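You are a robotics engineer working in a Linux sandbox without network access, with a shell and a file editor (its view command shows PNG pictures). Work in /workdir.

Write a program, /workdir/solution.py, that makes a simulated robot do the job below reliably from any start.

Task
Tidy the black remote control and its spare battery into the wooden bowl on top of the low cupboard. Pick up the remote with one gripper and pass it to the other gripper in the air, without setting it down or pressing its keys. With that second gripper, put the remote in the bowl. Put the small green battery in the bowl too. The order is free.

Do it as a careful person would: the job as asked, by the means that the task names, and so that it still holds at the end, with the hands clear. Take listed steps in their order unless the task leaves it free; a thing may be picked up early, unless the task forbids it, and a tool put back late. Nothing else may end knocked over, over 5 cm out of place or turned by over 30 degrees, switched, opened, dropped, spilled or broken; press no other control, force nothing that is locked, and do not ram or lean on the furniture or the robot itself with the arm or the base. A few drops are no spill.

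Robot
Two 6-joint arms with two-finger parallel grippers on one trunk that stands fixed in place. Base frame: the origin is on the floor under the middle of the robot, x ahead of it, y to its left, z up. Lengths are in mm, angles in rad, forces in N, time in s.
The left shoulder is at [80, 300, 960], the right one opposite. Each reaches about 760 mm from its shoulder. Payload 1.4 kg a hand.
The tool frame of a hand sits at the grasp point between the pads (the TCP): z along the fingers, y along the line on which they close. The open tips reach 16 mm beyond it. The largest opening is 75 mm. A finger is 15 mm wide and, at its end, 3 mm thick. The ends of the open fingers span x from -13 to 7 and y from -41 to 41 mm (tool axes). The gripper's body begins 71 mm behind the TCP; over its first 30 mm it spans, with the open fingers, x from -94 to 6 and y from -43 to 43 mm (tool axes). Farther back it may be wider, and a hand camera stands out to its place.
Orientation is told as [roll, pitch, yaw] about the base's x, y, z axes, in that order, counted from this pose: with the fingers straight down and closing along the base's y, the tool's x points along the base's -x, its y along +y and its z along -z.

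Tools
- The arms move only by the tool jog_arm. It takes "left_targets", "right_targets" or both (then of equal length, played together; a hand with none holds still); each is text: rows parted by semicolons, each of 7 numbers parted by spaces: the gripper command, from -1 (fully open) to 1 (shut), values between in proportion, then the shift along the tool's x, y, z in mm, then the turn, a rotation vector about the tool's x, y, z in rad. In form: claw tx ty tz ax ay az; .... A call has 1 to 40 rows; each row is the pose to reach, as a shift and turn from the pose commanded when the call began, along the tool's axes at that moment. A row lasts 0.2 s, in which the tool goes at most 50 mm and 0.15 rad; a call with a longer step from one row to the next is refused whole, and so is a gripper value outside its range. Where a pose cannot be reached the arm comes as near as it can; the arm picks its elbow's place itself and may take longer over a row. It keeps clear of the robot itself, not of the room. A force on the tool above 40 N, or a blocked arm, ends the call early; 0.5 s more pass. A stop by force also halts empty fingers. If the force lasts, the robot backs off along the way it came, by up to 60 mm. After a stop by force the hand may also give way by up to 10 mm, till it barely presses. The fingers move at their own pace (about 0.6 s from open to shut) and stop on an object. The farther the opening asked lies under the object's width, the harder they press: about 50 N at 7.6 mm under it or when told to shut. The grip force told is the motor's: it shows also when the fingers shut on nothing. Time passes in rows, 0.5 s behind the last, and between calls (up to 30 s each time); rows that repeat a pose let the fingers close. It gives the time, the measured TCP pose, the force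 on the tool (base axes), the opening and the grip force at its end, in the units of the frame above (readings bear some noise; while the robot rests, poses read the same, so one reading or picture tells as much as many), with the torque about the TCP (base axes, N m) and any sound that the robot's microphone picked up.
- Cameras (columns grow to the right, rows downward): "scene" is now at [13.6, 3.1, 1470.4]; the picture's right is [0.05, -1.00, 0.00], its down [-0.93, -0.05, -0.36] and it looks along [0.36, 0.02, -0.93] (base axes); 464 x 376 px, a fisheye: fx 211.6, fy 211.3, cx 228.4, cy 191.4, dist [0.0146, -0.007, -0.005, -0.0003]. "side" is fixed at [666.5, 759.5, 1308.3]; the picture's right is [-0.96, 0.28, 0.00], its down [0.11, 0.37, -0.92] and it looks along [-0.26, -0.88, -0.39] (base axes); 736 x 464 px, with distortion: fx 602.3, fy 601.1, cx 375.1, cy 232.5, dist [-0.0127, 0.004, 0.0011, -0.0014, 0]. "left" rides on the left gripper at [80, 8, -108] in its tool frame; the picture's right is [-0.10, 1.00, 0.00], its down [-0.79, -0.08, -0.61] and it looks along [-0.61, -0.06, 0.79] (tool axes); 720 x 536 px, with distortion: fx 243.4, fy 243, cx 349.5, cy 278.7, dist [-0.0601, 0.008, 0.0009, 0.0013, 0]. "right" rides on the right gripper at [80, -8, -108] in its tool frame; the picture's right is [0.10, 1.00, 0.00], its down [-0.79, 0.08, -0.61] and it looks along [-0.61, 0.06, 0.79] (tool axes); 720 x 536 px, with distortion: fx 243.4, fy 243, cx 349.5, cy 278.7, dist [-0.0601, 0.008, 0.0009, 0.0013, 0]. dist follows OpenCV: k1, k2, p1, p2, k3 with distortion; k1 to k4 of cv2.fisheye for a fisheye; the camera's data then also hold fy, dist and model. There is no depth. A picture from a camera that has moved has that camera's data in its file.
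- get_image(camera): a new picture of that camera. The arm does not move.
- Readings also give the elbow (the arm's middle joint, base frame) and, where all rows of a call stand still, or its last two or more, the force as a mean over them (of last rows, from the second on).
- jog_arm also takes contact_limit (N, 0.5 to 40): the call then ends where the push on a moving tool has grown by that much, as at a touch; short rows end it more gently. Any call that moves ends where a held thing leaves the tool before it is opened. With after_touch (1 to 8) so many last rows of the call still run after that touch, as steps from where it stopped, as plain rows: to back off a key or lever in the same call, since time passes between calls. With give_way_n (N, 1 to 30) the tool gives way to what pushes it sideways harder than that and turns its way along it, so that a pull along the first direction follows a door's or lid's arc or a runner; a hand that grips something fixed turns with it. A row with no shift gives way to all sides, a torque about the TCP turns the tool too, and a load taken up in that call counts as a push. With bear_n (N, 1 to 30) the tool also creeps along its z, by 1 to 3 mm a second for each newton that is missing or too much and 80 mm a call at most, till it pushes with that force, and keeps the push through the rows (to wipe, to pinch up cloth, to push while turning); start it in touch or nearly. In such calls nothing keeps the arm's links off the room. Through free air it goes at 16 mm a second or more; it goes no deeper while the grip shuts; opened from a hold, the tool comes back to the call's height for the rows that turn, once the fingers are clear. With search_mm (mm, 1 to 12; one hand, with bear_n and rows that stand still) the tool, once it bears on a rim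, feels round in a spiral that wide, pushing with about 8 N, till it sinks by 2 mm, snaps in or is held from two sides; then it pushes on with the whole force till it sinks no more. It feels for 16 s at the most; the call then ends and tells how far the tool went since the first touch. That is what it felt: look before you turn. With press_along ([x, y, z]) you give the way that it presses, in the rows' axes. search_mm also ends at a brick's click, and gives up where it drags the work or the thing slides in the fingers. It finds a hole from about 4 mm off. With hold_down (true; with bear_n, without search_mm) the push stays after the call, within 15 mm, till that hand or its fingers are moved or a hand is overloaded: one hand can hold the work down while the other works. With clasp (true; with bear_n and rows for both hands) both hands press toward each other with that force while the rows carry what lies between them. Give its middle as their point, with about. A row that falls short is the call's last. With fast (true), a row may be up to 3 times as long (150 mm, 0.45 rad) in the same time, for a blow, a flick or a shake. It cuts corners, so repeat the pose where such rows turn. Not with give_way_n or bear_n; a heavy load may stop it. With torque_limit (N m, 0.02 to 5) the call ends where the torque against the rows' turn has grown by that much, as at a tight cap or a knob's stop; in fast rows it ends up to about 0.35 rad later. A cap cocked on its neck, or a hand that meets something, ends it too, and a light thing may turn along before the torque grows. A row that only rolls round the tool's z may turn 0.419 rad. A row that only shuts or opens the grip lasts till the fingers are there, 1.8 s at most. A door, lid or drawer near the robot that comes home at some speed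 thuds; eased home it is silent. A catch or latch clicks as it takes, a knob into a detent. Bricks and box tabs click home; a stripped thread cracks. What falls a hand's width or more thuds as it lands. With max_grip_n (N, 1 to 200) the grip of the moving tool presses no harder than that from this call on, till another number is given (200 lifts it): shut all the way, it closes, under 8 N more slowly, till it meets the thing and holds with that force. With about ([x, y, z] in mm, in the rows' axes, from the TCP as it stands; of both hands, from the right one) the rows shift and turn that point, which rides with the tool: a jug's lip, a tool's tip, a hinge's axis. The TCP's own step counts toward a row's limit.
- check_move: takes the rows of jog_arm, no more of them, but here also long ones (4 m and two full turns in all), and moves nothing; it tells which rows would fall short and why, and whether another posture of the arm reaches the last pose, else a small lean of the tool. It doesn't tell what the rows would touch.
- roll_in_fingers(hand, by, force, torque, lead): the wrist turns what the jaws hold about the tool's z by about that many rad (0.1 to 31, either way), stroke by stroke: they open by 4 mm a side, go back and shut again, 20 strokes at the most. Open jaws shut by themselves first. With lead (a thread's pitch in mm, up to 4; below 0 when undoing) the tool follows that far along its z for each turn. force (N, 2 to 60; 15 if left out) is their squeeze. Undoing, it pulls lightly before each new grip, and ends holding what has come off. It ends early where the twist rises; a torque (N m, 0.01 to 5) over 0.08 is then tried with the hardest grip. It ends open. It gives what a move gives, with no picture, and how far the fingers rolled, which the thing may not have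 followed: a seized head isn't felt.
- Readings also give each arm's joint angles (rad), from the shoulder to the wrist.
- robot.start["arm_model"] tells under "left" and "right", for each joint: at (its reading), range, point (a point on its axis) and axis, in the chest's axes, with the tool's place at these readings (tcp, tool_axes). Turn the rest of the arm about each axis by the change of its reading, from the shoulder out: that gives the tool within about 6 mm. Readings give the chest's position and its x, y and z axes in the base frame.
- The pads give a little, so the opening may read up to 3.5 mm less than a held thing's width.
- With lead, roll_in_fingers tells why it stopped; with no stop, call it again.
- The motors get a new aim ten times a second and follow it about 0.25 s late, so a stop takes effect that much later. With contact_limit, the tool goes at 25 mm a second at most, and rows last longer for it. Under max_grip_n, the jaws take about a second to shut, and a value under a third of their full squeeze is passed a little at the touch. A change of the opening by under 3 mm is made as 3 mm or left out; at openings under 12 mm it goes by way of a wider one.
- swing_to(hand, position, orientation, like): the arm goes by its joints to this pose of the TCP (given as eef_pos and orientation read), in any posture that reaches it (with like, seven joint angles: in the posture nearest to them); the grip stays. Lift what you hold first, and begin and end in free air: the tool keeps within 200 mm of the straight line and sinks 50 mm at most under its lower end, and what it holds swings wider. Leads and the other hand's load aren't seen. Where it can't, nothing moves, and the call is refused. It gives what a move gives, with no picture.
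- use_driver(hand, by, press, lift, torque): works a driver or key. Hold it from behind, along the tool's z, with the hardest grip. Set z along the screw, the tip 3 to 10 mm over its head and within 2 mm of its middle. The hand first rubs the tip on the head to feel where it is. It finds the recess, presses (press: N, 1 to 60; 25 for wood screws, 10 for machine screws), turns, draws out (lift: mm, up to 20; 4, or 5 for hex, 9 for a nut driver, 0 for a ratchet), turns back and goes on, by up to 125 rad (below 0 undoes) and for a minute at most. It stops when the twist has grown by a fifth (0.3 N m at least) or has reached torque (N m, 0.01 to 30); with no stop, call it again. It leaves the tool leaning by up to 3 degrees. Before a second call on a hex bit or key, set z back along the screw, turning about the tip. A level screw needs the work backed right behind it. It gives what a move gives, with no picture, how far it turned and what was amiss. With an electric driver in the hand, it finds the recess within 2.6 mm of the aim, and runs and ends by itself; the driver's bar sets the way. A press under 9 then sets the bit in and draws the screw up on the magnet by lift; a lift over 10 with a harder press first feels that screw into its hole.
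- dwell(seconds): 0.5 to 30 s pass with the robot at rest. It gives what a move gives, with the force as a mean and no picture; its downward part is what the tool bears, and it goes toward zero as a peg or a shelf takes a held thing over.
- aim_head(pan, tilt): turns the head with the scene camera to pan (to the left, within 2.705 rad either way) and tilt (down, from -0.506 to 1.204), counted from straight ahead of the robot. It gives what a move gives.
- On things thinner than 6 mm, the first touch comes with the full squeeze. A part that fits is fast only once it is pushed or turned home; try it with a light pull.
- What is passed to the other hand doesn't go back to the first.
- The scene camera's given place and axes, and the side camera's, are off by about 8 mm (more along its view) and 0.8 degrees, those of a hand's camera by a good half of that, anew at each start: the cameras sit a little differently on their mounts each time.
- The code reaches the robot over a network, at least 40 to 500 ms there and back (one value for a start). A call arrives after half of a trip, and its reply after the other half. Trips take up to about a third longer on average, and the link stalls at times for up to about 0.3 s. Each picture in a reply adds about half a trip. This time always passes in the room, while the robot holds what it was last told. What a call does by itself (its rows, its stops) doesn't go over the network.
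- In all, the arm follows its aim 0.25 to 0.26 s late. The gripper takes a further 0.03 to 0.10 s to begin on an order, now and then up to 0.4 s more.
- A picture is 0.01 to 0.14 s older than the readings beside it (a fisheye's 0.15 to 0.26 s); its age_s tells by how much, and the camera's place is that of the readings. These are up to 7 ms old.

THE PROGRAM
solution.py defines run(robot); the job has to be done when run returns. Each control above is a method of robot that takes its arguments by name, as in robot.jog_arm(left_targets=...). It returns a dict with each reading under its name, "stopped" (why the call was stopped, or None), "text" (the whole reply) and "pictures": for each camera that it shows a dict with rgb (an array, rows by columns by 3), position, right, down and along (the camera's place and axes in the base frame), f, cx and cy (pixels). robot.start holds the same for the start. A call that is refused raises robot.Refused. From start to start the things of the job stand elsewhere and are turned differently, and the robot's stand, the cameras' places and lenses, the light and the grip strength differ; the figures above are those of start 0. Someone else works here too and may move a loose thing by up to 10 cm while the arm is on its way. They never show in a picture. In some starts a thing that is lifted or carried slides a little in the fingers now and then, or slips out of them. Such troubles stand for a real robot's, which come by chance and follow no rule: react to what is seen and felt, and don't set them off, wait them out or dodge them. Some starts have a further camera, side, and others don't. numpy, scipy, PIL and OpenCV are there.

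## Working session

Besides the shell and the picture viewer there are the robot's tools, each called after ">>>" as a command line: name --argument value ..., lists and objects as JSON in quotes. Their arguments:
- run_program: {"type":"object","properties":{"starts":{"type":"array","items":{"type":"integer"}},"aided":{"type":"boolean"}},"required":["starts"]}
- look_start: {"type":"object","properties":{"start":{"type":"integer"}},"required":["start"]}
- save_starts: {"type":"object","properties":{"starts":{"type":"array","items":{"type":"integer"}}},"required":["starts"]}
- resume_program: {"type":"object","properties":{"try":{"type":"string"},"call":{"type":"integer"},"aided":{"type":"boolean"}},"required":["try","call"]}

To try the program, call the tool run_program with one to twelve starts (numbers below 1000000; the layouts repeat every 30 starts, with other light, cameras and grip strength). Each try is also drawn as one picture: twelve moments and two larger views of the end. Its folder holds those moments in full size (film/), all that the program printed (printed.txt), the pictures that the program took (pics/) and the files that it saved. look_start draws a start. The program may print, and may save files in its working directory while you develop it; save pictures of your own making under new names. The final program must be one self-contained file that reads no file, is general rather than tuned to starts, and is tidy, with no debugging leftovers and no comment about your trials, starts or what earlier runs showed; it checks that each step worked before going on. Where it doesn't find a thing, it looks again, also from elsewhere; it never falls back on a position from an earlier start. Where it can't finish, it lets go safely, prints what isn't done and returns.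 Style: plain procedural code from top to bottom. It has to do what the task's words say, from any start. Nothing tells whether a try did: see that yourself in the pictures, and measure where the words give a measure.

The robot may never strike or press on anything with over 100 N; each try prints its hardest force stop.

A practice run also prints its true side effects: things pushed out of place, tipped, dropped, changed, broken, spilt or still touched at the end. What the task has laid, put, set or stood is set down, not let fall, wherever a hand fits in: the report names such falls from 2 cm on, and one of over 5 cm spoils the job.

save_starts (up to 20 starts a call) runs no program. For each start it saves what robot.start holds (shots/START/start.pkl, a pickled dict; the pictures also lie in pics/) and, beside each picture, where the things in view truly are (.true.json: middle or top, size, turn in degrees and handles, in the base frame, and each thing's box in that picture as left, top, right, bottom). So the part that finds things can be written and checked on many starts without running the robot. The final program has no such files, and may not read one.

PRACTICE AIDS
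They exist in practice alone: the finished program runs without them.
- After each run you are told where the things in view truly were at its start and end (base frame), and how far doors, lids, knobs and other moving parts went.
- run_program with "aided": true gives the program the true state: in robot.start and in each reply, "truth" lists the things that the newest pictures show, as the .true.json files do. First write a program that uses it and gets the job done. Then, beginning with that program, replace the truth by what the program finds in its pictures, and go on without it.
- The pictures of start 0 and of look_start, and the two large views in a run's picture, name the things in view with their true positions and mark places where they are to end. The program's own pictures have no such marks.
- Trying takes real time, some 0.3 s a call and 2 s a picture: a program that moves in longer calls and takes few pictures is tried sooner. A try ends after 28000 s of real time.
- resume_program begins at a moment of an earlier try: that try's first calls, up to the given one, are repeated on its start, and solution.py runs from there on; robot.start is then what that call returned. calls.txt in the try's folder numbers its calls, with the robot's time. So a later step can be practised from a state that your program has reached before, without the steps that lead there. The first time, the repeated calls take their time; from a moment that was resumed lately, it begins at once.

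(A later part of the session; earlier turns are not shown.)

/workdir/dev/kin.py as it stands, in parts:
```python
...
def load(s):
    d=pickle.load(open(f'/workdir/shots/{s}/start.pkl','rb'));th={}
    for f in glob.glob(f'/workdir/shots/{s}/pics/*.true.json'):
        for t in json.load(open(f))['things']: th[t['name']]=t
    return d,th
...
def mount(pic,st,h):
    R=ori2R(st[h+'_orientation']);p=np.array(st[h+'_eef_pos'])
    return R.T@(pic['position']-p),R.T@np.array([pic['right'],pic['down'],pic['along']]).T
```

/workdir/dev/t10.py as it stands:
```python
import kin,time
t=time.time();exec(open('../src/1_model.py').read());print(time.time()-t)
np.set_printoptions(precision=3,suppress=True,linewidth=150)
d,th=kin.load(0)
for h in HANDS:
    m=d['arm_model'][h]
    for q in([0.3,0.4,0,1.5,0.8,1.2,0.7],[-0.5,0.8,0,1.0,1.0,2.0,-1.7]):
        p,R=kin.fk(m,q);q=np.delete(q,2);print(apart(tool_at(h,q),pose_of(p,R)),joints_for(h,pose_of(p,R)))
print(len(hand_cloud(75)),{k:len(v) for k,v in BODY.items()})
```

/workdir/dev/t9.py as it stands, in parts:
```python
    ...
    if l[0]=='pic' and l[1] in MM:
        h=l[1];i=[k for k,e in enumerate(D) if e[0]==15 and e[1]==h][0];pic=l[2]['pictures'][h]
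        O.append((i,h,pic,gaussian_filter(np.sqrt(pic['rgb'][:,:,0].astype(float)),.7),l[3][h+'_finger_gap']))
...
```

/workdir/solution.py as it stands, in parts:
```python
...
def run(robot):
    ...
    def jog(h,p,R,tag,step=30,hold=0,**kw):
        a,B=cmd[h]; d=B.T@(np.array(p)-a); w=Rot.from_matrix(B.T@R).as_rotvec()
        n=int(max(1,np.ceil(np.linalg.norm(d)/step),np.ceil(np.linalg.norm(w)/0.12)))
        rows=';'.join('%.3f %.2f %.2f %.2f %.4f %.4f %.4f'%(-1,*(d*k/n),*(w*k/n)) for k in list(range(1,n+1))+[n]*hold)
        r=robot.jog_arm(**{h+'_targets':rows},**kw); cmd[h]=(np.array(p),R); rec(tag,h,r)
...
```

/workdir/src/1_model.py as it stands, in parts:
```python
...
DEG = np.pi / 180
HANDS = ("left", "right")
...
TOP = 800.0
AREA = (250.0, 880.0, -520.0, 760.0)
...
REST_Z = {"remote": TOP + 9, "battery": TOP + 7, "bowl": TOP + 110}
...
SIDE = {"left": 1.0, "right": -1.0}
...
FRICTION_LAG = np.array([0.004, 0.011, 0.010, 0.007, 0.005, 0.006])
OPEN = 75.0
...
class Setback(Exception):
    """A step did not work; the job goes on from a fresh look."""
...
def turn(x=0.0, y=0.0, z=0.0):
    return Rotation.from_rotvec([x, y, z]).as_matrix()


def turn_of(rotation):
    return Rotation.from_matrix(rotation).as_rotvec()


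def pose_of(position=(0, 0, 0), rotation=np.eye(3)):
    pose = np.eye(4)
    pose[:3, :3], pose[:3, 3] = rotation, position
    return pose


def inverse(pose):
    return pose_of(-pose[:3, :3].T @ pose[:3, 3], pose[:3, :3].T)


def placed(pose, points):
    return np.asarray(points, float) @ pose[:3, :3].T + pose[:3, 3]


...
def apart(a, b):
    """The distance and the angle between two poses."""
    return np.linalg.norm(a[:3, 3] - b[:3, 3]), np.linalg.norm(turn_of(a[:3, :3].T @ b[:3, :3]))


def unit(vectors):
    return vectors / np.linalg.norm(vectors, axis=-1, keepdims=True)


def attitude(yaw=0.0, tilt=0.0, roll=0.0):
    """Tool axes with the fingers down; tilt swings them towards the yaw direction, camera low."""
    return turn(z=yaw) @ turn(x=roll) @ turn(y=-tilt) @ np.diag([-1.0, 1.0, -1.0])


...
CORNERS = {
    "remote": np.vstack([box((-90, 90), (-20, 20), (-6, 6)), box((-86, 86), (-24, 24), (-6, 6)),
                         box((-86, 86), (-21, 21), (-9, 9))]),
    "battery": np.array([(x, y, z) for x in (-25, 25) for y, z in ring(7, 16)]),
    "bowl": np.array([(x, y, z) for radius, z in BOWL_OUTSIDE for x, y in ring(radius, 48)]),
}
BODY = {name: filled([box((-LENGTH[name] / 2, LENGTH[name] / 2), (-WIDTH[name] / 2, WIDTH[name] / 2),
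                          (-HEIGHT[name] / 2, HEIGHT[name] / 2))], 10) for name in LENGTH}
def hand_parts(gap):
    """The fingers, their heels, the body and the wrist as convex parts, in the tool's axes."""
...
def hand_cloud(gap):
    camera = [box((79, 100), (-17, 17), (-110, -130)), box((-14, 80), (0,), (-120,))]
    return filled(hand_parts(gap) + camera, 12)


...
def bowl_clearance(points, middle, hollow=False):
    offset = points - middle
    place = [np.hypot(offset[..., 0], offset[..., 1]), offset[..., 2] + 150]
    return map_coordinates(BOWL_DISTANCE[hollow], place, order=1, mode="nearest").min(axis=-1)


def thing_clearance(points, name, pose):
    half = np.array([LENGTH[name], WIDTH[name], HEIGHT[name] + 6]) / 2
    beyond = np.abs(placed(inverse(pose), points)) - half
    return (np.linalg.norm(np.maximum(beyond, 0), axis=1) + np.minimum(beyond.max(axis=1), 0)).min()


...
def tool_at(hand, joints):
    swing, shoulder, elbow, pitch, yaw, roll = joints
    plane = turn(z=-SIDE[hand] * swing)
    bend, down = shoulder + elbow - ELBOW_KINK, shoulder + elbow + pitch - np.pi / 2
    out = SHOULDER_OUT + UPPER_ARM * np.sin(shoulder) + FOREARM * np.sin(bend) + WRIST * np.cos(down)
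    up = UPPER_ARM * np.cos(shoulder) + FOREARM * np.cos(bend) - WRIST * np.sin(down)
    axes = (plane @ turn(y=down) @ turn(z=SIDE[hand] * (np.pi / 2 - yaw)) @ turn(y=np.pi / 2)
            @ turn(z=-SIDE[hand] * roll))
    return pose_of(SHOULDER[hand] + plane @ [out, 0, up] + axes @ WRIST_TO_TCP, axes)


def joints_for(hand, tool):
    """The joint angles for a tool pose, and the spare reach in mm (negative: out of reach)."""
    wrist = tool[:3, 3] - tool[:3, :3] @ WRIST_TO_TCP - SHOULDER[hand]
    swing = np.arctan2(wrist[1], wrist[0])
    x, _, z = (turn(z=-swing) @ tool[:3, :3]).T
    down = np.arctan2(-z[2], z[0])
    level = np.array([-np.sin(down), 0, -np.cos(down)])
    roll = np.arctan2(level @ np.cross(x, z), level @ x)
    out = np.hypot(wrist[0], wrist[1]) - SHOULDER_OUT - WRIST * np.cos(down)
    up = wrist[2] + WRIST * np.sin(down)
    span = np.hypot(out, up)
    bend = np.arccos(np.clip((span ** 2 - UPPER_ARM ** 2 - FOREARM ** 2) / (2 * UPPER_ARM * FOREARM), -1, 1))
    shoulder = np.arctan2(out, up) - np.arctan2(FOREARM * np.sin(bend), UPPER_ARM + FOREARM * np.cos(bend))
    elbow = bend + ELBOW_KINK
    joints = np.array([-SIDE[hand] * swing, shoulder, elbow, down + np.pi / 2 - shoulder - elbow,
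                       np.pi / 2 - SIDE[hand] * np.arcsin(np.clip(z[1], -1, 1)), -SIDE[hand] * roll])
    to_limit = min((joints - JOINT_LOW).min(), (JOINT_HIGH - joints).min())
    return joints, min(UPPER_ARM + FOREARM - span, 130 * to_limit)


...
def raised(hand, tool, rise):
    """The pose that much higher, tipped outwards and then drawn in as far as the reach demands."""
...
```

```bash
cd /workdir/src; sed -i 's/turn(z=SIDE\[hand\] \* (np.pi \/ 2 - yaw))/turn(z=SIDE[hand] * (yaw - np.pi \/ 2))/; s/np.pi \/ 2 - SIDE\[hand\] \* np.arcsin/np.pi \/ 2 + SIDE[hand] * np.arcsin/' 1_model.py; (cd ../dev; python3 t10.py | cut -c1-140)
cat > 2_motion.py <<'E'

# ---------------------------------------------------------------- moving

def other(hand):
    return "left" if hand == "right" else "right"


def read_tool(rig, hand):
    rotation = Rotation.from_euler("xyz", rig.now[hand + "_orientation"]).as_matrix() @ attitude()
    return pose_of(rig.now[hand + "_eef_pos"], rotation)


def read_joints(rig, hand):
    return np.delete(np.array(rig.now[hand + "_joint angles"], float), 2)


def read_gap(rig, hand):
    return float(rig.now[hand + "_finger_gap"])


def play(rig, hand, tools):
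    """Send tool poses as rows. A call that ends early is a setback."""
    claw = 1 - 2 * rig.opening[hand] / OPEN
    for first in range(0, len(tools), 40):
        steps = [inverse(rig.command[hand]) @ tool for tool in tools[first:first + 40]]
        rows = "; ".join(" ".join(f"{value:.4f}" for value in (claw, *step[:3, 3], *turn_of(step[:3, :3])))
                         for step in steps)
        rig.now = rig.robot.jog_arm(**{hand + "_targets": rows})
        rig.command[hand] = rig.command[hand] @ steps[-1]
        if rig.now["stopped"]:
            rig.command[hand] = read_tool(rig, hand)
            rig.adrift.add(hand)
            raise Setback(rig.now["stopped"])


def set_opening(rig, hand, opening):
    rig.opening[hand] = float(np.clip(opening, 0, OPEN))
    play(rig, hand, [rig.command[hand]])


def pin_command(rig, hand):
    """Make the commanded pose known again, by an absolute move to where the hand is."""
    tool = read_tool(rig, hand)
    orientation = Rotation.from_matrix(tool[:3, :3] @ attitude()).as_euler("xyz")
    try:
        rig.now = rig.robot.swing_to(hand=hand, position=tool[:3, 3].tolist(), orientation=orientation.tolist())
    except rig.robot.Refused:
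        return
    rig.command[hand] = tool
    rig.adrift.discard(hand)


def joint_path(hand, stops, step):
    """Joint angles from stop to stop, the tool going at most about step mm from one to the next."""
    path = []
    for a, b in zip(stops, stops[1:]):
        tools = [tool_at(hand, a + (b - a) * share) for share in np.linspace(0, 1, 5)]
        distance, angle = np.max([apart(p, q) for p, q in zip(tools, tools[1:])], axis=0) * 4
        count = int(max(distance, angle * 270) / step) + 1
        path += [a + (b - a) * share for share in np.arange(1, count + 1) / count]
    return path


def move(rig, hand, *tools, step=20.0):
    """Move through the poses; each joint's command leads by what its friction holds back."""
    stops = [read_joints(rig, hand)] + [joints_for(hand, tool)[0] for tool in tools]
    lead = joints_for(hand, rig.command[hand])[0] - stops[0]
    if hand in rig.adrift:
        stops[0], lead = stops[0] + lead, np.zeros(6)
    rows = []
    for a, b in zip(stops, stops[1:]):
        way = np.sign(b - a) * (np.abs(b - a) > 0.002)
        lead = way * np.clip(way * lead, FRICTION_LAG, 2 * FRICTION_LAG)
        rows += [tool_at(hand, joints + lead) for joints in joint_path(hand, [a, b], step)]
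    play(rig, hand, rows)


def settle(rig, hand, tool, within=2.5):
    for _ in range(2):
        distance, angle = apart(read_tool(rig, hand), tool)
        if distance < within and angle < 1.2 * DEG:
            return
        move(rig, hand, tool)


def straight(a, b, step=15.0):
    """Poses on the straight line from a to b, without a itself."""
    count = int(apart(a, b)[0] / step) + 1
    swing = turn_of(b[:3, :3] @ a[:3, :3].T)
    return [pose_of(a[:3, 3] + (b[:3, 3] - a[:3, 3]) * share, turn(*(swing * share)) @ a[:3, :3])
            for share in np.arange(1, count + 1) / count]


def slide(rig, hand, tool, step=15.0):
    move(rig, hand, *straight(read_tool(rig, hand), tool, step), step=1.2 * step)


def load_cloud(rig, hand):
    """Points of the hand and of what it holds, in the tool's axes."""
    cloud = hand_cloud(5 * round(read_gap(rig, hand) / 5))
    if rig.held[hand]:
        cloud = np.vstack([cloud, placed(rig.in_hand[hand], BODY[rig.held[hand]])])
    return cloud


def room_clearance(rig, points, ignore=None):
    """How far the points stay from the top, the robot's stand and the things on the top."""
    clearance = min(points[:, 2].min() - TOP, np.maximum(points[:, 0] - 160, points[:, 2] - 930).min())
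    for name, pose in rig.seen.items():
        if name == "bowl":
            clearance = min(clearance, bowl_clearance(points, pose[:3, 3]))
        elif name != ignore:
            clearance = min(clearance, thing_clearance(points, name, pose))
    return clearance


def lifted_clear(rig, hand, tool, height):
    """The pose raised until the hand and its load are wholly above that height."""
    cloud, high = load_cloud(rig, hand), tool
    for rise in range(5, 250, 10):
        if placed(high, cloud)[:, 2].min() >= height:
            break
        high = raised(hand, tool, rise)
    return high


def travel(rig, hand, goal):
    """Go to a pose in free air: directly if that way is clear, else over the top of things."""
    if hand in rig.adrift:
        pin_command(rig, hand)
    here, cloud = read_tool(rig, hand), load_cloud(rig, hand)
    other_hand = cKDTree(placed(read_tool(rig, other(hand)), load_cloud(rig, other(hand))))

    def clearance(tool):
        points = placed(tool, cloud)
        return min(room_clearance(rig, points), other_hand.query(points)[0].min() - 15)

    def worst(route):
        stops = [joints_for(hand, tool)[0] for tool in (here, *route)]
        return min(clearance(tool_at(hand, joints)) for joints in joint_path(hand, stops, 15))

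    routes = [[goal]]
    for height in (TOP + 60, TOP + 140, TOP + 180):
        up, down = lifted_clear(rig, hand, here, height), lifted_clear(rig, hand, goal, height)
        routes += [[up, goal], [down, goal], [up, down, goal]]
    routes.append([up, parking(hand), down, goal])
    enough = min(30, clearance(here), clearance(goal)) - 4
    route = next((route for route in routes if worst(route) >= enough), None) or max(routes, key=worst)
    move(rig, hand, *route, step=22.0 if rig.held[hand] else 32.0)


def parking(hand):
    return pose_of([310, 400 * SIDE[hand], 990], attitude(20 * DEG * SIDE[hand], 8 * DEG))


def park(rig, hand):
    if apart(read_tool(rig, hand), parking(hand))[0] > 25:
        travel(rig, hand, parking(hand))

E
cat > 3_vision.py <<'E'

# ---------------------------------------------------------------- seeing

def stated_camera(picture):
    return pose_of(picture["position"], np.array([picture["right"], picture["down"], picture["along"]]).T)


def pixels(picture, points):
    """Where points in the camera's axes show in its picture, and whether they do."""
    x, y, z = np.moveaxis(points, -1, 0)
    k, off_axis = picture["dist"], np.hypot(x, y) + 1e-9
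    angle = np.arctan2(off_axis, z)
    if picture["model"] == "fisheye":
        scale = angle * (1 + sum(k[i] * angle ** (2 * i + 2) for i in range(4))) / off_axis
        u, v = x * scale, y * scale
    else:
        depth = np.maximum(z, 0.35 * off_axis)
        x, y = x / depth, y / depth
        r2 = x * x + y * y
        scale = 1 + k[0] * r2 + k[1] * r2 ** 2 + k[4] * r2 ** 3
        u = x * scale + 2 * k[2] * x * y + k[3] * (r2 + 2 * x * x)
        v = y * scale + k[2] * (r2 + 2 * y * y) + 2 * k[3] * x * y
    u, v = u * picture["f"] + picture["cx"], v * picture["fy"] + picture["cy"]
    rows, columns = picture["rgb"].shape[:2]
    return np.stack([u, v], axis=-1), (angle < 66 * DEG) & (u > 2) & (v > 2) & (u < columns - 3) & (v < rows - 3)


def sample(image, at):
    return map_coordinates(image, [at[..., 1], at[..., 0]], order=1, mode="nearest")


def brightness(picture):
    return cv2.GaussianBlur(np.sqrt(picture["rgb"][..., 0].astype(np.float32)), (0, 0), 0.7)


def warmth(picture):
    """High on wood, whether lit or shaded, and low on the battery's green and white."""
    rgb = cv2.GaussianBlur(picture["rgb"].astype(np.float32), (0, 0), 0.7)
    return 10 * np.clip((rgb[..., 0] - rgb[..., 2]) / (rgb[..., 0] + rgb[..., 2] + 20), 0.03, 0.4)


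def nudged(pose, change):
    return pose @ pose_of(change[:3], turn(*change[3:]))


def fit_outline(picture, field, hidden, pose, outline, spread, trials):
    """Fit a body's pose in the camera's axes so that its outline lies on steps up in the field.

    outline(pose) gives points on the outline, and beside each a point just outside the body.
    spread is how far each of the six coordinates is expected to be off; trials are changes
    to try first. Gives the pose and the share of the visible outline that was found.
    """
    def drawn(at, points, beside):
        edge, shown = pixels(picture, placed(at, points))
        return edge, unit(pixels(picture, placed(at, beside))[0] - edge + 1e-9), shown & (sample(hidden, edge) < 0.5)

    def contrast(change):
        edge, normal, shown = drawn(nudged(pose, change), *first)
        step = np.clip(sample(field, edge + 3 * normal) - sample(field, edge - 3 * normal), -1, 2.5)
        return np.where(shown, step, 0.8).mean() - 0.01 * np.sum((change / spread) ** 2)

    first = outline(pose)
    change = max(trials, key=contrast)
    for reach in (7, 5, 3, 2):
        points, beside = outline(nudged(pose, change))
        edge, normal, shown = drawn(nudged(pose, change), points, beside)
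        if shown.sum() < 12:
            return pose, 0.0
        offsets = np.arange(-reach - 1, reach + 1.1, 0.5)
        across = edge[:, None] + offsets[:, None] * normal[:, None]
        profile = sample(field, across)
        steps = (profile[:, 4:] - profile[:, :-4]) * (sample(hidden, across[:, 2:-2]) < 0.5)
        peak = np.maximum(steps - 0.7 * steps.max(axis=1, keepdims=True), 0) + 1e-9
        target = edge + normal * (peak @ offsets[2:-2] / peak.sum(axis=1))[:, None]
        weight = shown * np.clip(steps.max(axis=1) / 1.2, 0, 1)

        def misses(change):
            return np.sum((pixels(picture, placed(nudged(pose, change), points))[0] - target) * normal, axis=1)

        change = least_squares(lambda c: np.r_[weight * misses(c) / 1.2, c / spread], change,
                               x_scale=spread, loss="soft_l1").x
    return nudged(pose, change), np.mean(((weight > 0.4) & (np.abs(misses(change)) < 1.6))[shown])


def shifts(xs, ys, zs=(0,), yaws=(0,), pitches=(0,)):
    return [np.array([x, y, z, 0, pitch * DEG, yaw * DEG]) for x, y, z, yaw, pitch in product(xs, ys, zs, yaws, pitches)]


def finger_outline(_):
    points, beside = [], []
    for side in (-1, 1):
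        tip, kink, shoulder = np.array([(8.0, 39.2, 12.3), (8.3, 43.7, -14.4), (8.5, 58.5, -50)]) * [1, side, 1]
        back = np.array([(-6.4, 36.7, 10), (-35.5, 38.2, -23)]) * [1, side, 1]
        for a, b, count, away in ((tip, kink, 6, side), (kink, shoulder, 10, side), (*back, 10, -side)):
            along = a + np.linspace(0.1, 0.9, count)[:, None] * (b - a)
            points += list(along)
            beside += list(along + [0, 0.5 * away, 0])
        points += [tip - [0, 0.8 * side, 0]] * 2
        beside += [tip - [0, 0.8 * side, -0.5]] * 2
    return np.array(points), np.array(beside)


def thing_outline(name):
    corners = CORNERS[name]

    def outline(pose):
        eye = inverse(pose)[:3, 3]
        ahead = unit(corners.mean(axis=0) - eye)
        sideways = np.linalg.svd(ahead[None])[2][1:]
        flat = (corners - eye) @ sideways.T / np.maximum((corners - eye) @ ahead, 1)[:, None]
        loop = corners[ConvexHull(flat).vertices]
        loop = np.vstack([loop, loop[:1]])
        seen_length = np.linalg.norm(np.diff(unit(loop - eye), axis=0), axis=1)
        stations = np.r_[0, np.cumsum(seen_length)]
        at = (np.arange(100) + 0.5) / 100 * stations[-1]
        points = np.array([np.interp(at, stations, coordinate) for coordinate in loop.T]).T
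        normal = unit(np.cross(np.diff(loop, axis=0)[np.searchsorted(stations, at) - 1], points - eye))
        return points, points - 0.5 * normal * np.sign(normal @ ahead)[:, None]

    return outline


def calibrate(rig, hand, picture):
    """Find how the hand's camera sits on its mount from its picture of the open fingers."""
    grid = np.arange(-12, 12.1, 2)
    tool, found = fit_outline(picture, brightness(picture), np.zeros(picture["rgb"].shape[:2]),
                              inverse(stated_camera(picture)) @ read_tool(rig, hand), finger_outline,
                              np.array([6, 6, 6, 0.3 * DEG, 0.3 * DEG, 0.3 * DEG]), shifts(grid, grid, grid))
    if found > rig.mount_quality[hand]:
        rig.mount[hand], rig.mount_quality[hand] = inverse(tool), found


def look(rig, camera):
    """A new picture with its camera's pose, and a mask of what the hands cover in it."""
    picture = rig.robot.get_image(camera=camera)["pictures"][camera]
    if camera in HANDS and rig.mount_quality[camera] < 0.85 and read_gap(rig, camera) > OPEN - 1:
        calibrate(rig, camera, picture)
    pose = read_tool(rig, camera) @ rig.mount[camera] if camera in HANDS else stated_camera(picture)
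    view = SimpleNamespace(picture=picture, pose=pose, hidden=np.zeros(picture["rgb"].shape[:2], np.float32))
    for hand in HANDS:
        for part in hand_parts(read_gap(rig, hand)):
            hide(view, placed(read_tool(rig, hand), part), 4 if hand == camera else 6)
    return view


def hide(view, corners, margin):
    at, shown = pixels(view.picture, placed(inverse(view.pose), corners))
    if shown.any():
        hull = cv2.convexHull(at.round().astype(np.int32))
        cv2.fillConvexPoly(view.hidden, hull, 1)
        cv2.polylines(view.hidden, [hull], True, 1, 2 * margin)


def top_view(view, height, cell):
    """The picture laid on a level plane: each cell's place, and what kind of surface shows there."""
    x, y = np.meshgrid(np.arange(*AREA[:2], cell), np.arange(*AREA[2:], cell), indexing="ij")
    places = np.stack([x, y, np.full_like(x, height)], axis=-1)
    at, shown = pixels(view.picture, placed(inverse(view.pose), places))
    shown &= sample(view.hidden, at) < 0.5
    rgb = cv2.GaussianBlur(view.picture["rgb"].astype(np.float32), (0, 0), 0.6)
    red, green, blue = (sample(rgb[..., channel], at) + 8 for channel in range(3))
    orange = shown & (red > 1.3 * blue) & (green > 0.62 * red) & (green < 0.95 * red) & (green > 1.1 * blue)
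    wood_level = np.percentile(red[orange], 70) if orange.sum() > 100 else 200.0
    return SimpleNamespace(
        places=places, shown=shown, cell=cell,
        wood=orange & (red > 0.7 * wood_level),
        bowl=orange & (red < 0.72 * wood_level),
        remote=shown & (red < 0.5 * wood_level) & (red < 1.45 * blue) & (green < 1.25 * red),
        battery=shown & (green > 1.1 * red) & (green > 1.05 * blue) & (green > 0.22 * wood_level))


def stencil(cell, length, width, yaw):
    """A mask for a rectangle at that yaw, or for a disc if there is no yaw."""
    half = int(np.hypot(length, width) / 2 / cell) + 1
    x, y = np.mgrid[-half:half + 1, -half:half + 1] * cell
    if yaw is None:
        return (np.hypot(x, y) <= length / 2).astype(np.float32)
    along, across = x * np.cos(yaw) + y * np.sin(yaw), y * np.cos(yaw) - x * np.sin(yaw)
    return ((np.abs(along) <= length / 2) & (np.abs(across) <= width / 2)).astype(np.float32)


def spot(view, name, near=None, within=np.inf):
    """A rough pose of the thing where it rests on the top, or None."""
    flat = top_view(view, REST_Z[name], 2.0 if name == "battery" else 4.0)
    match = getattr(flat, name).astype(np.float32)
    length, width, border = {"remote": (180, 48, 50), "battery": (34, 14, 40), "bowl": (215, 215, 60)}[name]
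    layers = np.dstack([match, flat.shown, (flat.wood | flat.bowl if name == "battery" else flat.wood)])
    allowed = np.linalg.norm(flat.places[..., :2] - (0 if near is None else near[:2]), axis=-1) <= within
    best = (0.55, None)
    for yaw in [None] if name == "bowl" else np.arange(0, 180, 10) * DEG:
        inner, outer = stencil(flat.cell, length, width, yaw), stencil(flat.cell, length + border, width + border, yaw)
        core, whole = (cv2.filter2D(layers, -1, mask, borderType=cv2.BORDER_CONSTANT) for mask in (inner, outer))
        rim = whole - core
        filled_in = core[..., 0] / np.maximum(core[..., 1], 0.55 * inner.sum())
        around = rim / np.maximum(rim[..., 1:2], 0.4 * (outer.sum() - inner.sum()))
        score = allowed * (filled_in * np.minimum(1, 0.3 + 1.2 * around[..., 2]) - 0.8 * around[..., 0])
        cell = np.unravel_index(score.argmax(), score.shape)
        if score[cell] > best[0]:
            best = (score[cell], pose_of(flat.places[cell], turn(z=yaw or 0.0)))
    return best[1]


def measure(view, name, guess, spread, trials):
    """The thing's pose fitted to its outline, and the share of the outline that was found."""
    field = warmth(view.picture) if name == "battery" else brightness(view.picture)
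    spread = np.array(spread, float) * [1, 1, 1, DEG, DEG, DEG]
    pose, found = fit_outline(view.picture, field, view.hidden, inverse(view.pose) @ guess,
                              thing_outline(name), spread, trials)
    return view.pose @ pose, found


def locate(view, name, near=None, within=np.inf, by_hand=False):
    """The pose of a thing that rests on the top, or None. A hand's camera may be out of level."""
    guess = spot(view, name, near, within)
    if guess is None:
        return None
    height, lean = (7, 3) if by_hand else (1, 0.1)
    spread, trials = {
        "remote": ((25, 25, height, lean, lean, 10), shifts(range(-16, 17, 4), range(-8, 9, 2), yaws=(-6, -3, 0, 3, 6))),
        "battery": ((20, 20, height, 0.1, 0.1, 15), shifts(range(-12, 13, 3), range(-4, 5, 1), yaws=(-8, -4, 0, 4, 8))),
        "bowl": ((30, 30, height, lean, lean, 0.1), shifts(range(-24, 25, 3), range(-24, 25, 3),
                                                          (-12, -6, 0, 6, 12) if by_hand else (0,))),
    }[name]
    pose, found = measure(view, name, guess, spread, trials)
    return pose if found > 0.45 else None

E
cd ../dev; cat > lib.py <<'E'
import kin,time,pickle,glob
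for f in sorted(glob.glob('/workdir/src/[0-9]_*.py')): exec(compile(open(f).read(),f,'exec'))
np.set_printoptions(precision=1,suppress=True,linewidth=170)
def true_pose(t,name):
    c=np.array(t['centre'],float)
    if name=='bowl': return pose_of(c+[0,0,55])
    return pose_of(c,turn(z=(t['yaw']+90)*DEG))
NAMES={'remote':'remote control','battery':'rechargeable battery','bowl':'wooden salad bowl'}
def err(T,G):
    a=np.degrees(np.arctan2(T[1,0],T[0,0])-np.arctan2(G[1,0],G[0,0]));return np.r_[T[:3,3]-G[:3,3],(a+90)%180-90,np.degrees(T[:2,2])]
def fake(d):
    rb=SimpleNamespace(get_image=lambda camera:{'pictures':d['pictures']})
    return SimpleNamespace(robot=rb,now=d,mount={},mount_quality={h:-1 for h in HANDS})
def draw(view,name,T,im,col):
    C=inverse(view.pose)@T;P,_=thing_outline(name)(C);u,ok=pixels(view.picture,placed(C,P))
    for p in u[ok]: cv2.circle(im,tuple(int(v) for v in p.round()),0,col,-1)
E
cat > t11.py <<'E'
from lib import *
for s in kin.SS:
    d,th=kin.load(s);rig=fake(d);t=time.time()
    for h in HANDS: calibrate(rig,h,d['pictures'][h])
    o=[]
    v=look(rig,'scene')
    for n in NAMES:
        T=locate(v,n);o.append(n[:3]+' '+('None' if T is None else str(err(T,true_pose(th[NAMES[n]],n))[[0,1,3]].round().astype(int))))
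    for h,n in(('right','remote'),('right','battery'),('left','bowl')):
        v=look(rig,h);T=locate(v,n,by_hand=True);o.append('h'+n[:3]+' '+('None' if T is None else str(err(T,true_pose(th[NAMES[n]],n)).round().astype(int))))
    print(s,'%.2f %.2f'%tuple(rig.mount_quality.values()),' '.join(o).replace('  ',' ').replace('  ',' '),'%.1fs'%(time.time()-t))
E
python3 t11.py
```

```text
0.08905720710754395
(np.float64(0.09910559397044487), np.float64(0.00013643792841567777)) (array([0.3, 0.4, 1.5, 0.8, 1.2, 0.7]), np.float64(94.87566960685638))
(np.float64(0.059037813030870495), np.float64(0.00012325421654037916)) (array([-0.5,  0.8,  1. ,  1. ,  2. , -1.7]), np.float64(36.801242985
(np.float64(0.027237049079379624), np.float64(9.786503201056947e-05)) (array([0.3, 0.4, 1.5, 0.8, 1.2, 0.7]), np.float64(94.90056898750838))
(np.float64(0.07903764999204019), np.float64(0.00012807278342392249)) (array([-0.5,  0.8,  1. ,  1. ,  2. , -1.7]), np.float64(36.7907660688
494 {'remote': 169, 'battery': 45}
0 1.00 1.00 rem [ 9 1 -1] bat [ 4 -2 -1] bow [ 3 -2 0] hrem None hbat [18 3 3 3 0 0] hbow [ 2 1 8 0 -2 2] 3.5s
1 1.00 1.00 rem None bat [27 21 0] bow [33 30 0] hrem None hbat [ 5 28 -20 3 0 0] hbow None 3.1s
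2 1.00 0.75 rem [104 541 57] bat [-2 -8 -8] bow [ 4 -7 0] hrem [ 13 -31 -7 -4 3 2] hbat None hbow [-18 28 2 0 -2 -2] 4.0s
3 1.00 0.98 rem [17 -3 0] bat [ 21 1 -11] bow None hrem [-10 -18 -2 0 8 9] hbat [ 25 49 -40 0 0 0] hbow None 3.2s
5 1.00 0.91 rem [114 602 -61] bat [14 -4 -1] bow [26 3 0] hrem [ 6 2 -5 5 5 -5] hbat [-9 13 -8 4 0 0] hbow None 3.2s
6 1.00 0.89 rem [ 15 -14 -1] bat [18 -5 -1] bow [13 -5 0] hrem [ 17 -2 -15 -3 0 3] hbat [28 8 -7 -3 0 0] hbow None 3.1s
7 0.98 0.95 rem [ 1 12 1] bat [ 4 10 0] bow [11 19 0] hrem [ 32 -1 -14 -3 2 1] hbat [ 14 9 -14 -5 0 0] hbow [ 0 -1 -2 0 2 -1] 3.3s
8 1.00 0.98 rem None bat [ 2 -9 -2] bow [ 6 -8 0] hrem [-13 32 -7 3 2 2] hbat [-8 10 4 5 0 0] hbow None 3.1s
9 1.00 0.79 rem [ 8 -15 -1] bat [ 9 -16 -1] bow [ 10 -13 0] hrem [ 3 3 -4 2 5 -4] hbat None hbow None 3.8s
10 1.00 0.95 rem [14 13 0] bat [12 17 2] bow [11 16 0] hrem None hbat None hbow None 3.1s
11 1.00 1.00 rem [ 11 -19 -1] bat [ 12 -21 -5] bow [ 22 -10 0] hrem None hbat [57 32 0 0 0 0] hbow None 3.1s
12 1.00 0.95 rem [18 4 1] bat [12 5 -1] bow [30 21 0] hrem None hbat [ 3 14 -15 1 0 0] hbow None 3.3s
13 1.00 0.93 rem None bat [ 4 19 1] bow [ 4 17 0] hrem None hbat [ 1 26 -3 0 0 0] hbow [-7 -6 -1 0 0 1] 3.5s
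14 1.00 0.95 rem [ 0 0 -1] bat [-3 2 2] bow [0 4 0] hrem [-4 -5 -9 -2 11 0] hbat [ 26 4 7 -74 0 0] hbow None 3.3s
15 1.00 0.82 rem [5 3 0] bat [ 3 7 -1] bow [9 7 0] hrem [ 8 -2 -6 -1 5 1] hbat [ 18 20 -19 0 0 0] hbow None 3.9s
16 1.00 1.00 rem [ 12 -12 0] bat [23 -4 -3] bow [26 1 0] hrem [ 3 5 -8 3 3 1] hbat [ 3 15 1 4 0 0] hbow None 3.3s
17 1.00 0.93 rem None bat [ 7 -4 1] bow [ 5 -1 0] hrem [-2 29 -3 1 4 2] hbat [ 4 18 -9 1 0 0] hbow None 3.2s
18 1.00 0.88 rem None bat [ 8 15 2] bow [ 8 20 0] hrem [ 1 4 -3 2 6 4] hbat [-2 13 -8 0 0 0] hbow [ 0 3 10 0 -4 1] 3.5s
19 1.00 0.71 rem [-7 -4 1] bat [-5 -4 -4] bow [ 1 -3 0] hrem [ 5 6 -15 2 2 -5] hbat [-5 2 0 -1 0 0] hbow None 4.0s
20 1.00 1.00 rem [ 7 -2 1] bat [ 6 -2 -2] bow [ 1 -1 0] hrem None hbat [ 16 18 -13 -1 0 0] hbow None 3.3s
21 1.00 0.88 rem [6 2 0] bat [5 6 1] bow [3 8 0] hrem [-1 10 -2 3 3 4] hbat None hbow [-1 3 0 0 -2 0] 3.5s
22 1.00 0.98 rem None bat [ 0 3 -2] bow None hrem None hbat [ 4 7 -6 1 0 0] hbow None 3.3s
23 1.00 1.00 rem [-12 6 1] bat [-3 9 0] bow [12 13 0] hrem None hbat [28 16 0 -1 0 0] hbow None 3.4s
24 0.46 0.82 rem None bat [-17 2 -4] bow [-14 4 0] hrem [21 9 -3 -1 -2 0] hbat [ 9 1 20 -3 0 0] hbow [-1 -2 4 0 2 0] 4.6s
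25 0.96 0.95 rem None bat [2 3 1] bow [5 6 0] hrem [-4 0 -1 3 2 8] hbat [ 7 -2 7 85 0 0] hbow [-2 0 2 0 -1 -1] 3.5s
26 1.00 0.93 rem [ 8 -3 0] bat [10 -4 -5] bow [11 0 0] hrem None hbat [-13 29 -19 3 0 0] hbow None 3.3s
27 1.00 0.84 rem [ 6 -17 -1] bat [ 5 -9 -1] bow [10 -5 0] hrem [15 -3 1 -5 5 -3] hbat [53 5 -1 -5 0 0] hbow None 3.9s
28 0.79 1.00 rem [10 4 1] bat [ 6 17 1] bow [ 5 21 0] hrem [ 3 -1 -7 -1 14 -1] hbat [ 13 27 -24 1 0 0] hbow [-2 0 4 0 -3 -1] 3.8s
29 0.96 0.93 rem None bat [-11 7 -1] bow [ 9 21 0] hrem [222 765 -3 62 1 3] hbat None hbow [-2 0 2 0 0 1] 3.3s
34 1.00 1.00 rem [-6 -2 0] bat [-3 0 1] bow [7 9 0] hrem [ 15 12 -15 -2 -3 -3] hbat [16 6 -1 -2 0 0] hbow [-3 0 3 0 -6 -1] 3.5s
```

```bash
cd /workdir; cat src/1_model.py
```

```text
"""Tidy the remote control and its spare battery into the wooden bowl.

The battery goes in first. Then the hand far from the bowl picks up the remote by one end
and passes it to the other hand, which lays it in the bowl. The head camera finds the things
roughly; every grip and every setting down is aimed with the camera of the hand that does it.

Lengths are in mm. A pose is a 4 x 4 matrix. A thing's x runs along its length, its z is up.
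"""
from functools import lru_cache
from itertools import combinations, product
from types import SimpleNamespace

import cv2
import numpy as np
from scipy.ndimage import distance_transform_edt, map_coordinates
from scipy.optimize import least_squares
from scipy.spatial import ConvexHull, cKDTree
from scipy.spatial.transform import Rotation

DEG = np.pi / 180
HANDS = ("left", "right")

# The cupboard and the things.
TOP = 800.0
AREA = (250.0, 880.0, -520.0, 760.0)
LENGTH = {"remote": 180.0, "battery": 50.0}
WIDTH = {"remote": 48.0, "battery": 14.0}
HEIGHT = {"remote": 18.0, "battery": 14.0}
REST_Z = {"remote": TOP + 9, "battery": TOP + 7, "bowl": TOP + 110}
# The bowl's profile as radius and height; its origin is the middle of the rim.
BOWL_OUTSIDE = np.array([(50, -110), (52, -100), (70, -85), (87, -65), (101, -40), (108, -12), (109, -2)], float)
BOWL_INSIDE = np.array([(0, -99), (33, -98), (50, -91), (65, -79), (81, -61), (94, -39), (101, -12), (102, 0)], float)

# The arms: shoulder, links, joint limits and the lag that friction leaves in each joint.
SIDE = {"left": 1.0, "right": -1.0}
SHOULDER = {hand: np.array([60.0, 300.0 * SIDE[hand], 960.0]) for hand in HANDS}
SHOULDER_OUT, UPPER_ARM, FOREARM, ELBOW_KINK, WRIST = 20.0, 264.0, 252.24, 0.2402, 74.0
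WRIST_TO_TCP = np.array([44.0, 0.0, 166.3])
JOINT_LOW = np.array([-2.58, -1.53, 0.04, -1.53, 0.04, -2.05])
JOINT_HIGH = np.array([3.01, 2.05, 3.05, 1.53, 3.10, 2.05])
FRICTION_LAG = np.array([0.004, 0.011, 0.010, 0.007, 0.005, 0.006])
OPEN = 75.0
PINCH = np.array([1.0, 0.0, 10.0])


class Setback(Exception):
    """A step did not work; the job goes on from a fresh look."""


# ---------------------------------------------------------------- geometry

def turn(x=0.0, y=0.0, z=0.0):
    return Rotation.from_rotvec([x, y, z]).as_matrix()


def turn_of(rotation):
    return Rotation.from_matrix(rotation).as_rotvec()


def pose_of(position=(0, 0, 0), rotation=np.eye(3)):
    pose = np.eye(4)
    pose[:3, :3], pose[:3, 3] = rotation, position
    return pose


def inverse(pose):
    return pose_of(-pose[:3, :3].T @ pose[:3, 3], pose[:3, :3].T)


def placed(pose, points):
    return np.asarray(points, float) @ pose[:3, :3].T + pose[:3, 3]


def shifted(pose, by):
    return pose_of(pose[:3, 3] + by, pose[:3, :3])


def turned(pose, rotation, about):
    return pose_of(about + rotation @ (pose[:3, 3] - about), rotation @ pose[:3, :3])


def backed_off(tool, distance):
    return shifted(tool, -distance * tool[:3, 2])


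def apart(a, b):
    """The distance and the angle between two poses."""
    return np.linalg.norm(a[:3, 3] - b[:3, 3]), np.linalg.norm(turn_of(a[:3, :3].T @ b[:3, :3]))


def unit(vectors):
    return vectors / np.linalg.norm(vectors, axis=-1, keepdims=True)


def attitude(yaw=0.0, tilt=0.0, roll=0.0):
    """Tool axes with the fingers down; tilt swings them towards the yaw direction, camera low."""
    return turn(z=yaw) @ turn(x=roll) @ turn(y=-tilt) @ np.diag([-1.0, 1.0, -1.0])


def box(xs, ys, zs):
    return np.array(list(product(xs, ys, zs)), float)


def ring(radius, count):
    angles = np.arange(count) * 2 * np.pi / count
    return radius * np.c_[np.cos(angles), np.sin(angles)]


def filled(parts, spacing):
    """Points spread through convex parts that are given by their corners."""
    points = np.vstack([np.linspace(a, b, 2 + int(np.linalg.norm(b - a) / spacing))
                        for part in parts for a, b in combinations(part, 2)])
    points = np.vstack([*parts, points])
    return points[np.unique(np.round(points / spacing), axis=0, return_index=True)[1]]


CORNERS = {
    "remote": np.vstack([box((-90, 90), (-20, 20), (-6, 6)), box((-86, 86), (-24, 24), (-6, 6)),
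                         box((-86, 86), (-21, 21), (-9, 9))]),
    "battery": np.array([(x, y, z) for x in (-25, 25) for y, z in ring(7, 16)]),
    "bowl": np.array([(x, y, z) for radius, z in BOWL_OUTSIDE for x, y in ring(radius, 48)]),
}
BODY = {name: filled([box((-LENGTH[name] / 2, LENGTH[name] / 2), (-WIDTH[name] / 2, WIDTH[name] / 2),
                          (-HEIGHT[name] / 2, HEIGHT[name] / 2))], 10) for name in LENGTH}


def hand_parts(gap):
    """The fingers, their heels, the body and the wrist as convex parts, in the tool's axes."""
    parts = []
    for side in (-1, 1):
        inner, tip, outer = side * gap / 2, side * (gap / 2 + 3), side * (gap / 2 + 22)
        parts.append(np.vstack([box((-3, 8), (inner, tip), (15,)), box((-57, 8), (inner, outer), (-48, -70))]))
        parts.append(box((-95, -57), (inner, outer), (-56, -70)))
    return parts + [box((-94, 8), (-43, 43), (-66, -101)), box((-74, -14), (-29, 29), (-101, -200))]


@lru_cache(maxsize=None)
def hand_cloud(gap):
    camera = [box((79, 100), (-17, 17), (-110, -130)), box((-14, 80), (0,), (-120,))]
    return filled(hand_parts(gap) + camera, 12)


def bowl_distances(profile, hollow):
    """A table, by radius and height, of the distance to the bowl from within it or from outside."""
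    radius, height = np.meshgrid(np.arange(300.0), np.arange(-150.0, 200.0), indexing="ij")
    within = radius < np.interp(height, profile[:, 1], profile[:, 0])
    free = (within if hollow else ~within) | (height > 0)
    return distance_transform_edt(free) - distance_transform_edt(~free)


BOWL_DISTANCE = {True: bowl_distances(BOWL_INSIDE, True), False: bowl_distances(BOWL_OUTSIDE, False)}


def bowl_clearance(points, middle, hollow=False):
    offset = points - middle
    place = [np.hypot(offset[..., 0], offset[..., 1]), offset[..., 2] + 150]
    return map_coordinates(BOWL_DISTANCE[hollow], place, order=1, mode="nearest").min(axis=-1)


def thing_clearance(points, name, pose):
    half = np.array([LENGTH[name], WIDTH[name], HEIGHT[name] + 6]) / 2
    beyond = np.abs(placed(inverse(pose), points)) - half
    return (np.linalg.norm(np.maximum(beyond, 0), axis=1) + np.minimum(beyond.max(axis=1), 0)).min()


# ---------------------------------------------------------------- kinematics

def tool_at(hand, joints):
    swing, shoulder, elbow, pitch, yaw, roll = joints
    plane = turn(z=-SIDE[hand] * swing)
    bend, down = shoulder + elbow - ELBOW_KINK, shoulder + elbow + pitch - np.pi / 2
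    out = SHOULDER_OUT + UPPER_ARM * np.sin(shoulder) + FOREARM * np.sin(bend) + WRIST * np.cos(down)
    up = UPPER_ARM * np.cos(shoulder) + FOREARM * np.cos(bend) - WRIST * np.sin(down)
    axes = (plane @ turn(y=down) @ turn(z=SIDE[hand] * (yaw - np.pi / 2)) @ turn(y=np.pi / 2)
            @ turn(z=-SIDE[hand] * roll))
    return pose_of(SHOULDER[hand] + plane @ [out, 0, up] + axes @ WRIST_TO_TCP, axes)


def joints_for(hand, tool):
    """The joint angles for a tool pose, and the spare reach in mm (negative: out of reach)."""
    wrist = tool[:3, 3] - tool[:3, :3] @ WRIST_TO_TCP - SHOULDER[hand]
    swing = np.arctan2(wrist[1], wrist[0])
    x, _, z = (turn(z=-swing) @ tool[:3, :3]).T
    down = np.arctan2(-z[2], z[0])
    level = np.array([-np.sin(down), 0, -np.cos(down)])
    roll = np.arctan2(level @ np.cross(x, z), level @ x)
    out = np.hypot(wrist[0], wrist[1]) - SHOULDER_OUT - WRIST * np.cos(down)
    up = wrist[2] + WRIST * np.sin(down)
    span = np.hypot(out, up)
    bend = np.arccos(np.clip((span ** 2 - UPPER_ARM ** 2 - FOREARM ** 2) / (2 * UPPER_ARM * FOREARM), -1, 1))
    shoulder = np.arctan2(out, up) - np.arctan2(FOREARM * np.sin(bend), UPPER_ARM + FOREARM * np.cos(bend))
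    elbow = bend + ELBOW_KINK
    joints = np.array([-SIDE[hand] * swing, shoulder, elbow, down + np.pi / 2 - shoulder - elbow,
                       np.pi / 2 + SIDE[hand] * np.arcsin(np.clip(z[1], -1, 1)), -SIDE[hand] * roll])
    to_limit = min((joints - JOINT_LOW).min(), (JOINT_HIGH - joints).min())
    return joints, min(UPPER_ARM + FOREARM - span, 130 * to_limit)


def spare_reach(hand, tool):
    return joints_for(hand, tool)[1]


def outward(hand, position):
    return unit((position - SHOULDER[hand]) * [1, 1, 0])


def bearing(hand, position):
    x, y, _ = outward(hand, position)
    return np.arctan2(y, x)


def raised(hand, tool, rise):
    """The pose that much higher, tipped outwards and then drawn in as far as the reach demands."""
    tool = shifted(tool, [0, 0, rise])
    out = outward(hand, tool[:3, 3])
    for _ in range(60):
        if spare_reach(hand, tool) >= 7:
            break
        if tool[:3, 2] @ out < 0.5:
            tool = turned(tool, turn(*(1.5 * DEG * np.cross(out, [0, 0, 1]))), tool[:3, 3])
        else:
            tool = shifted(tool, -5 * out)
    return tool
```

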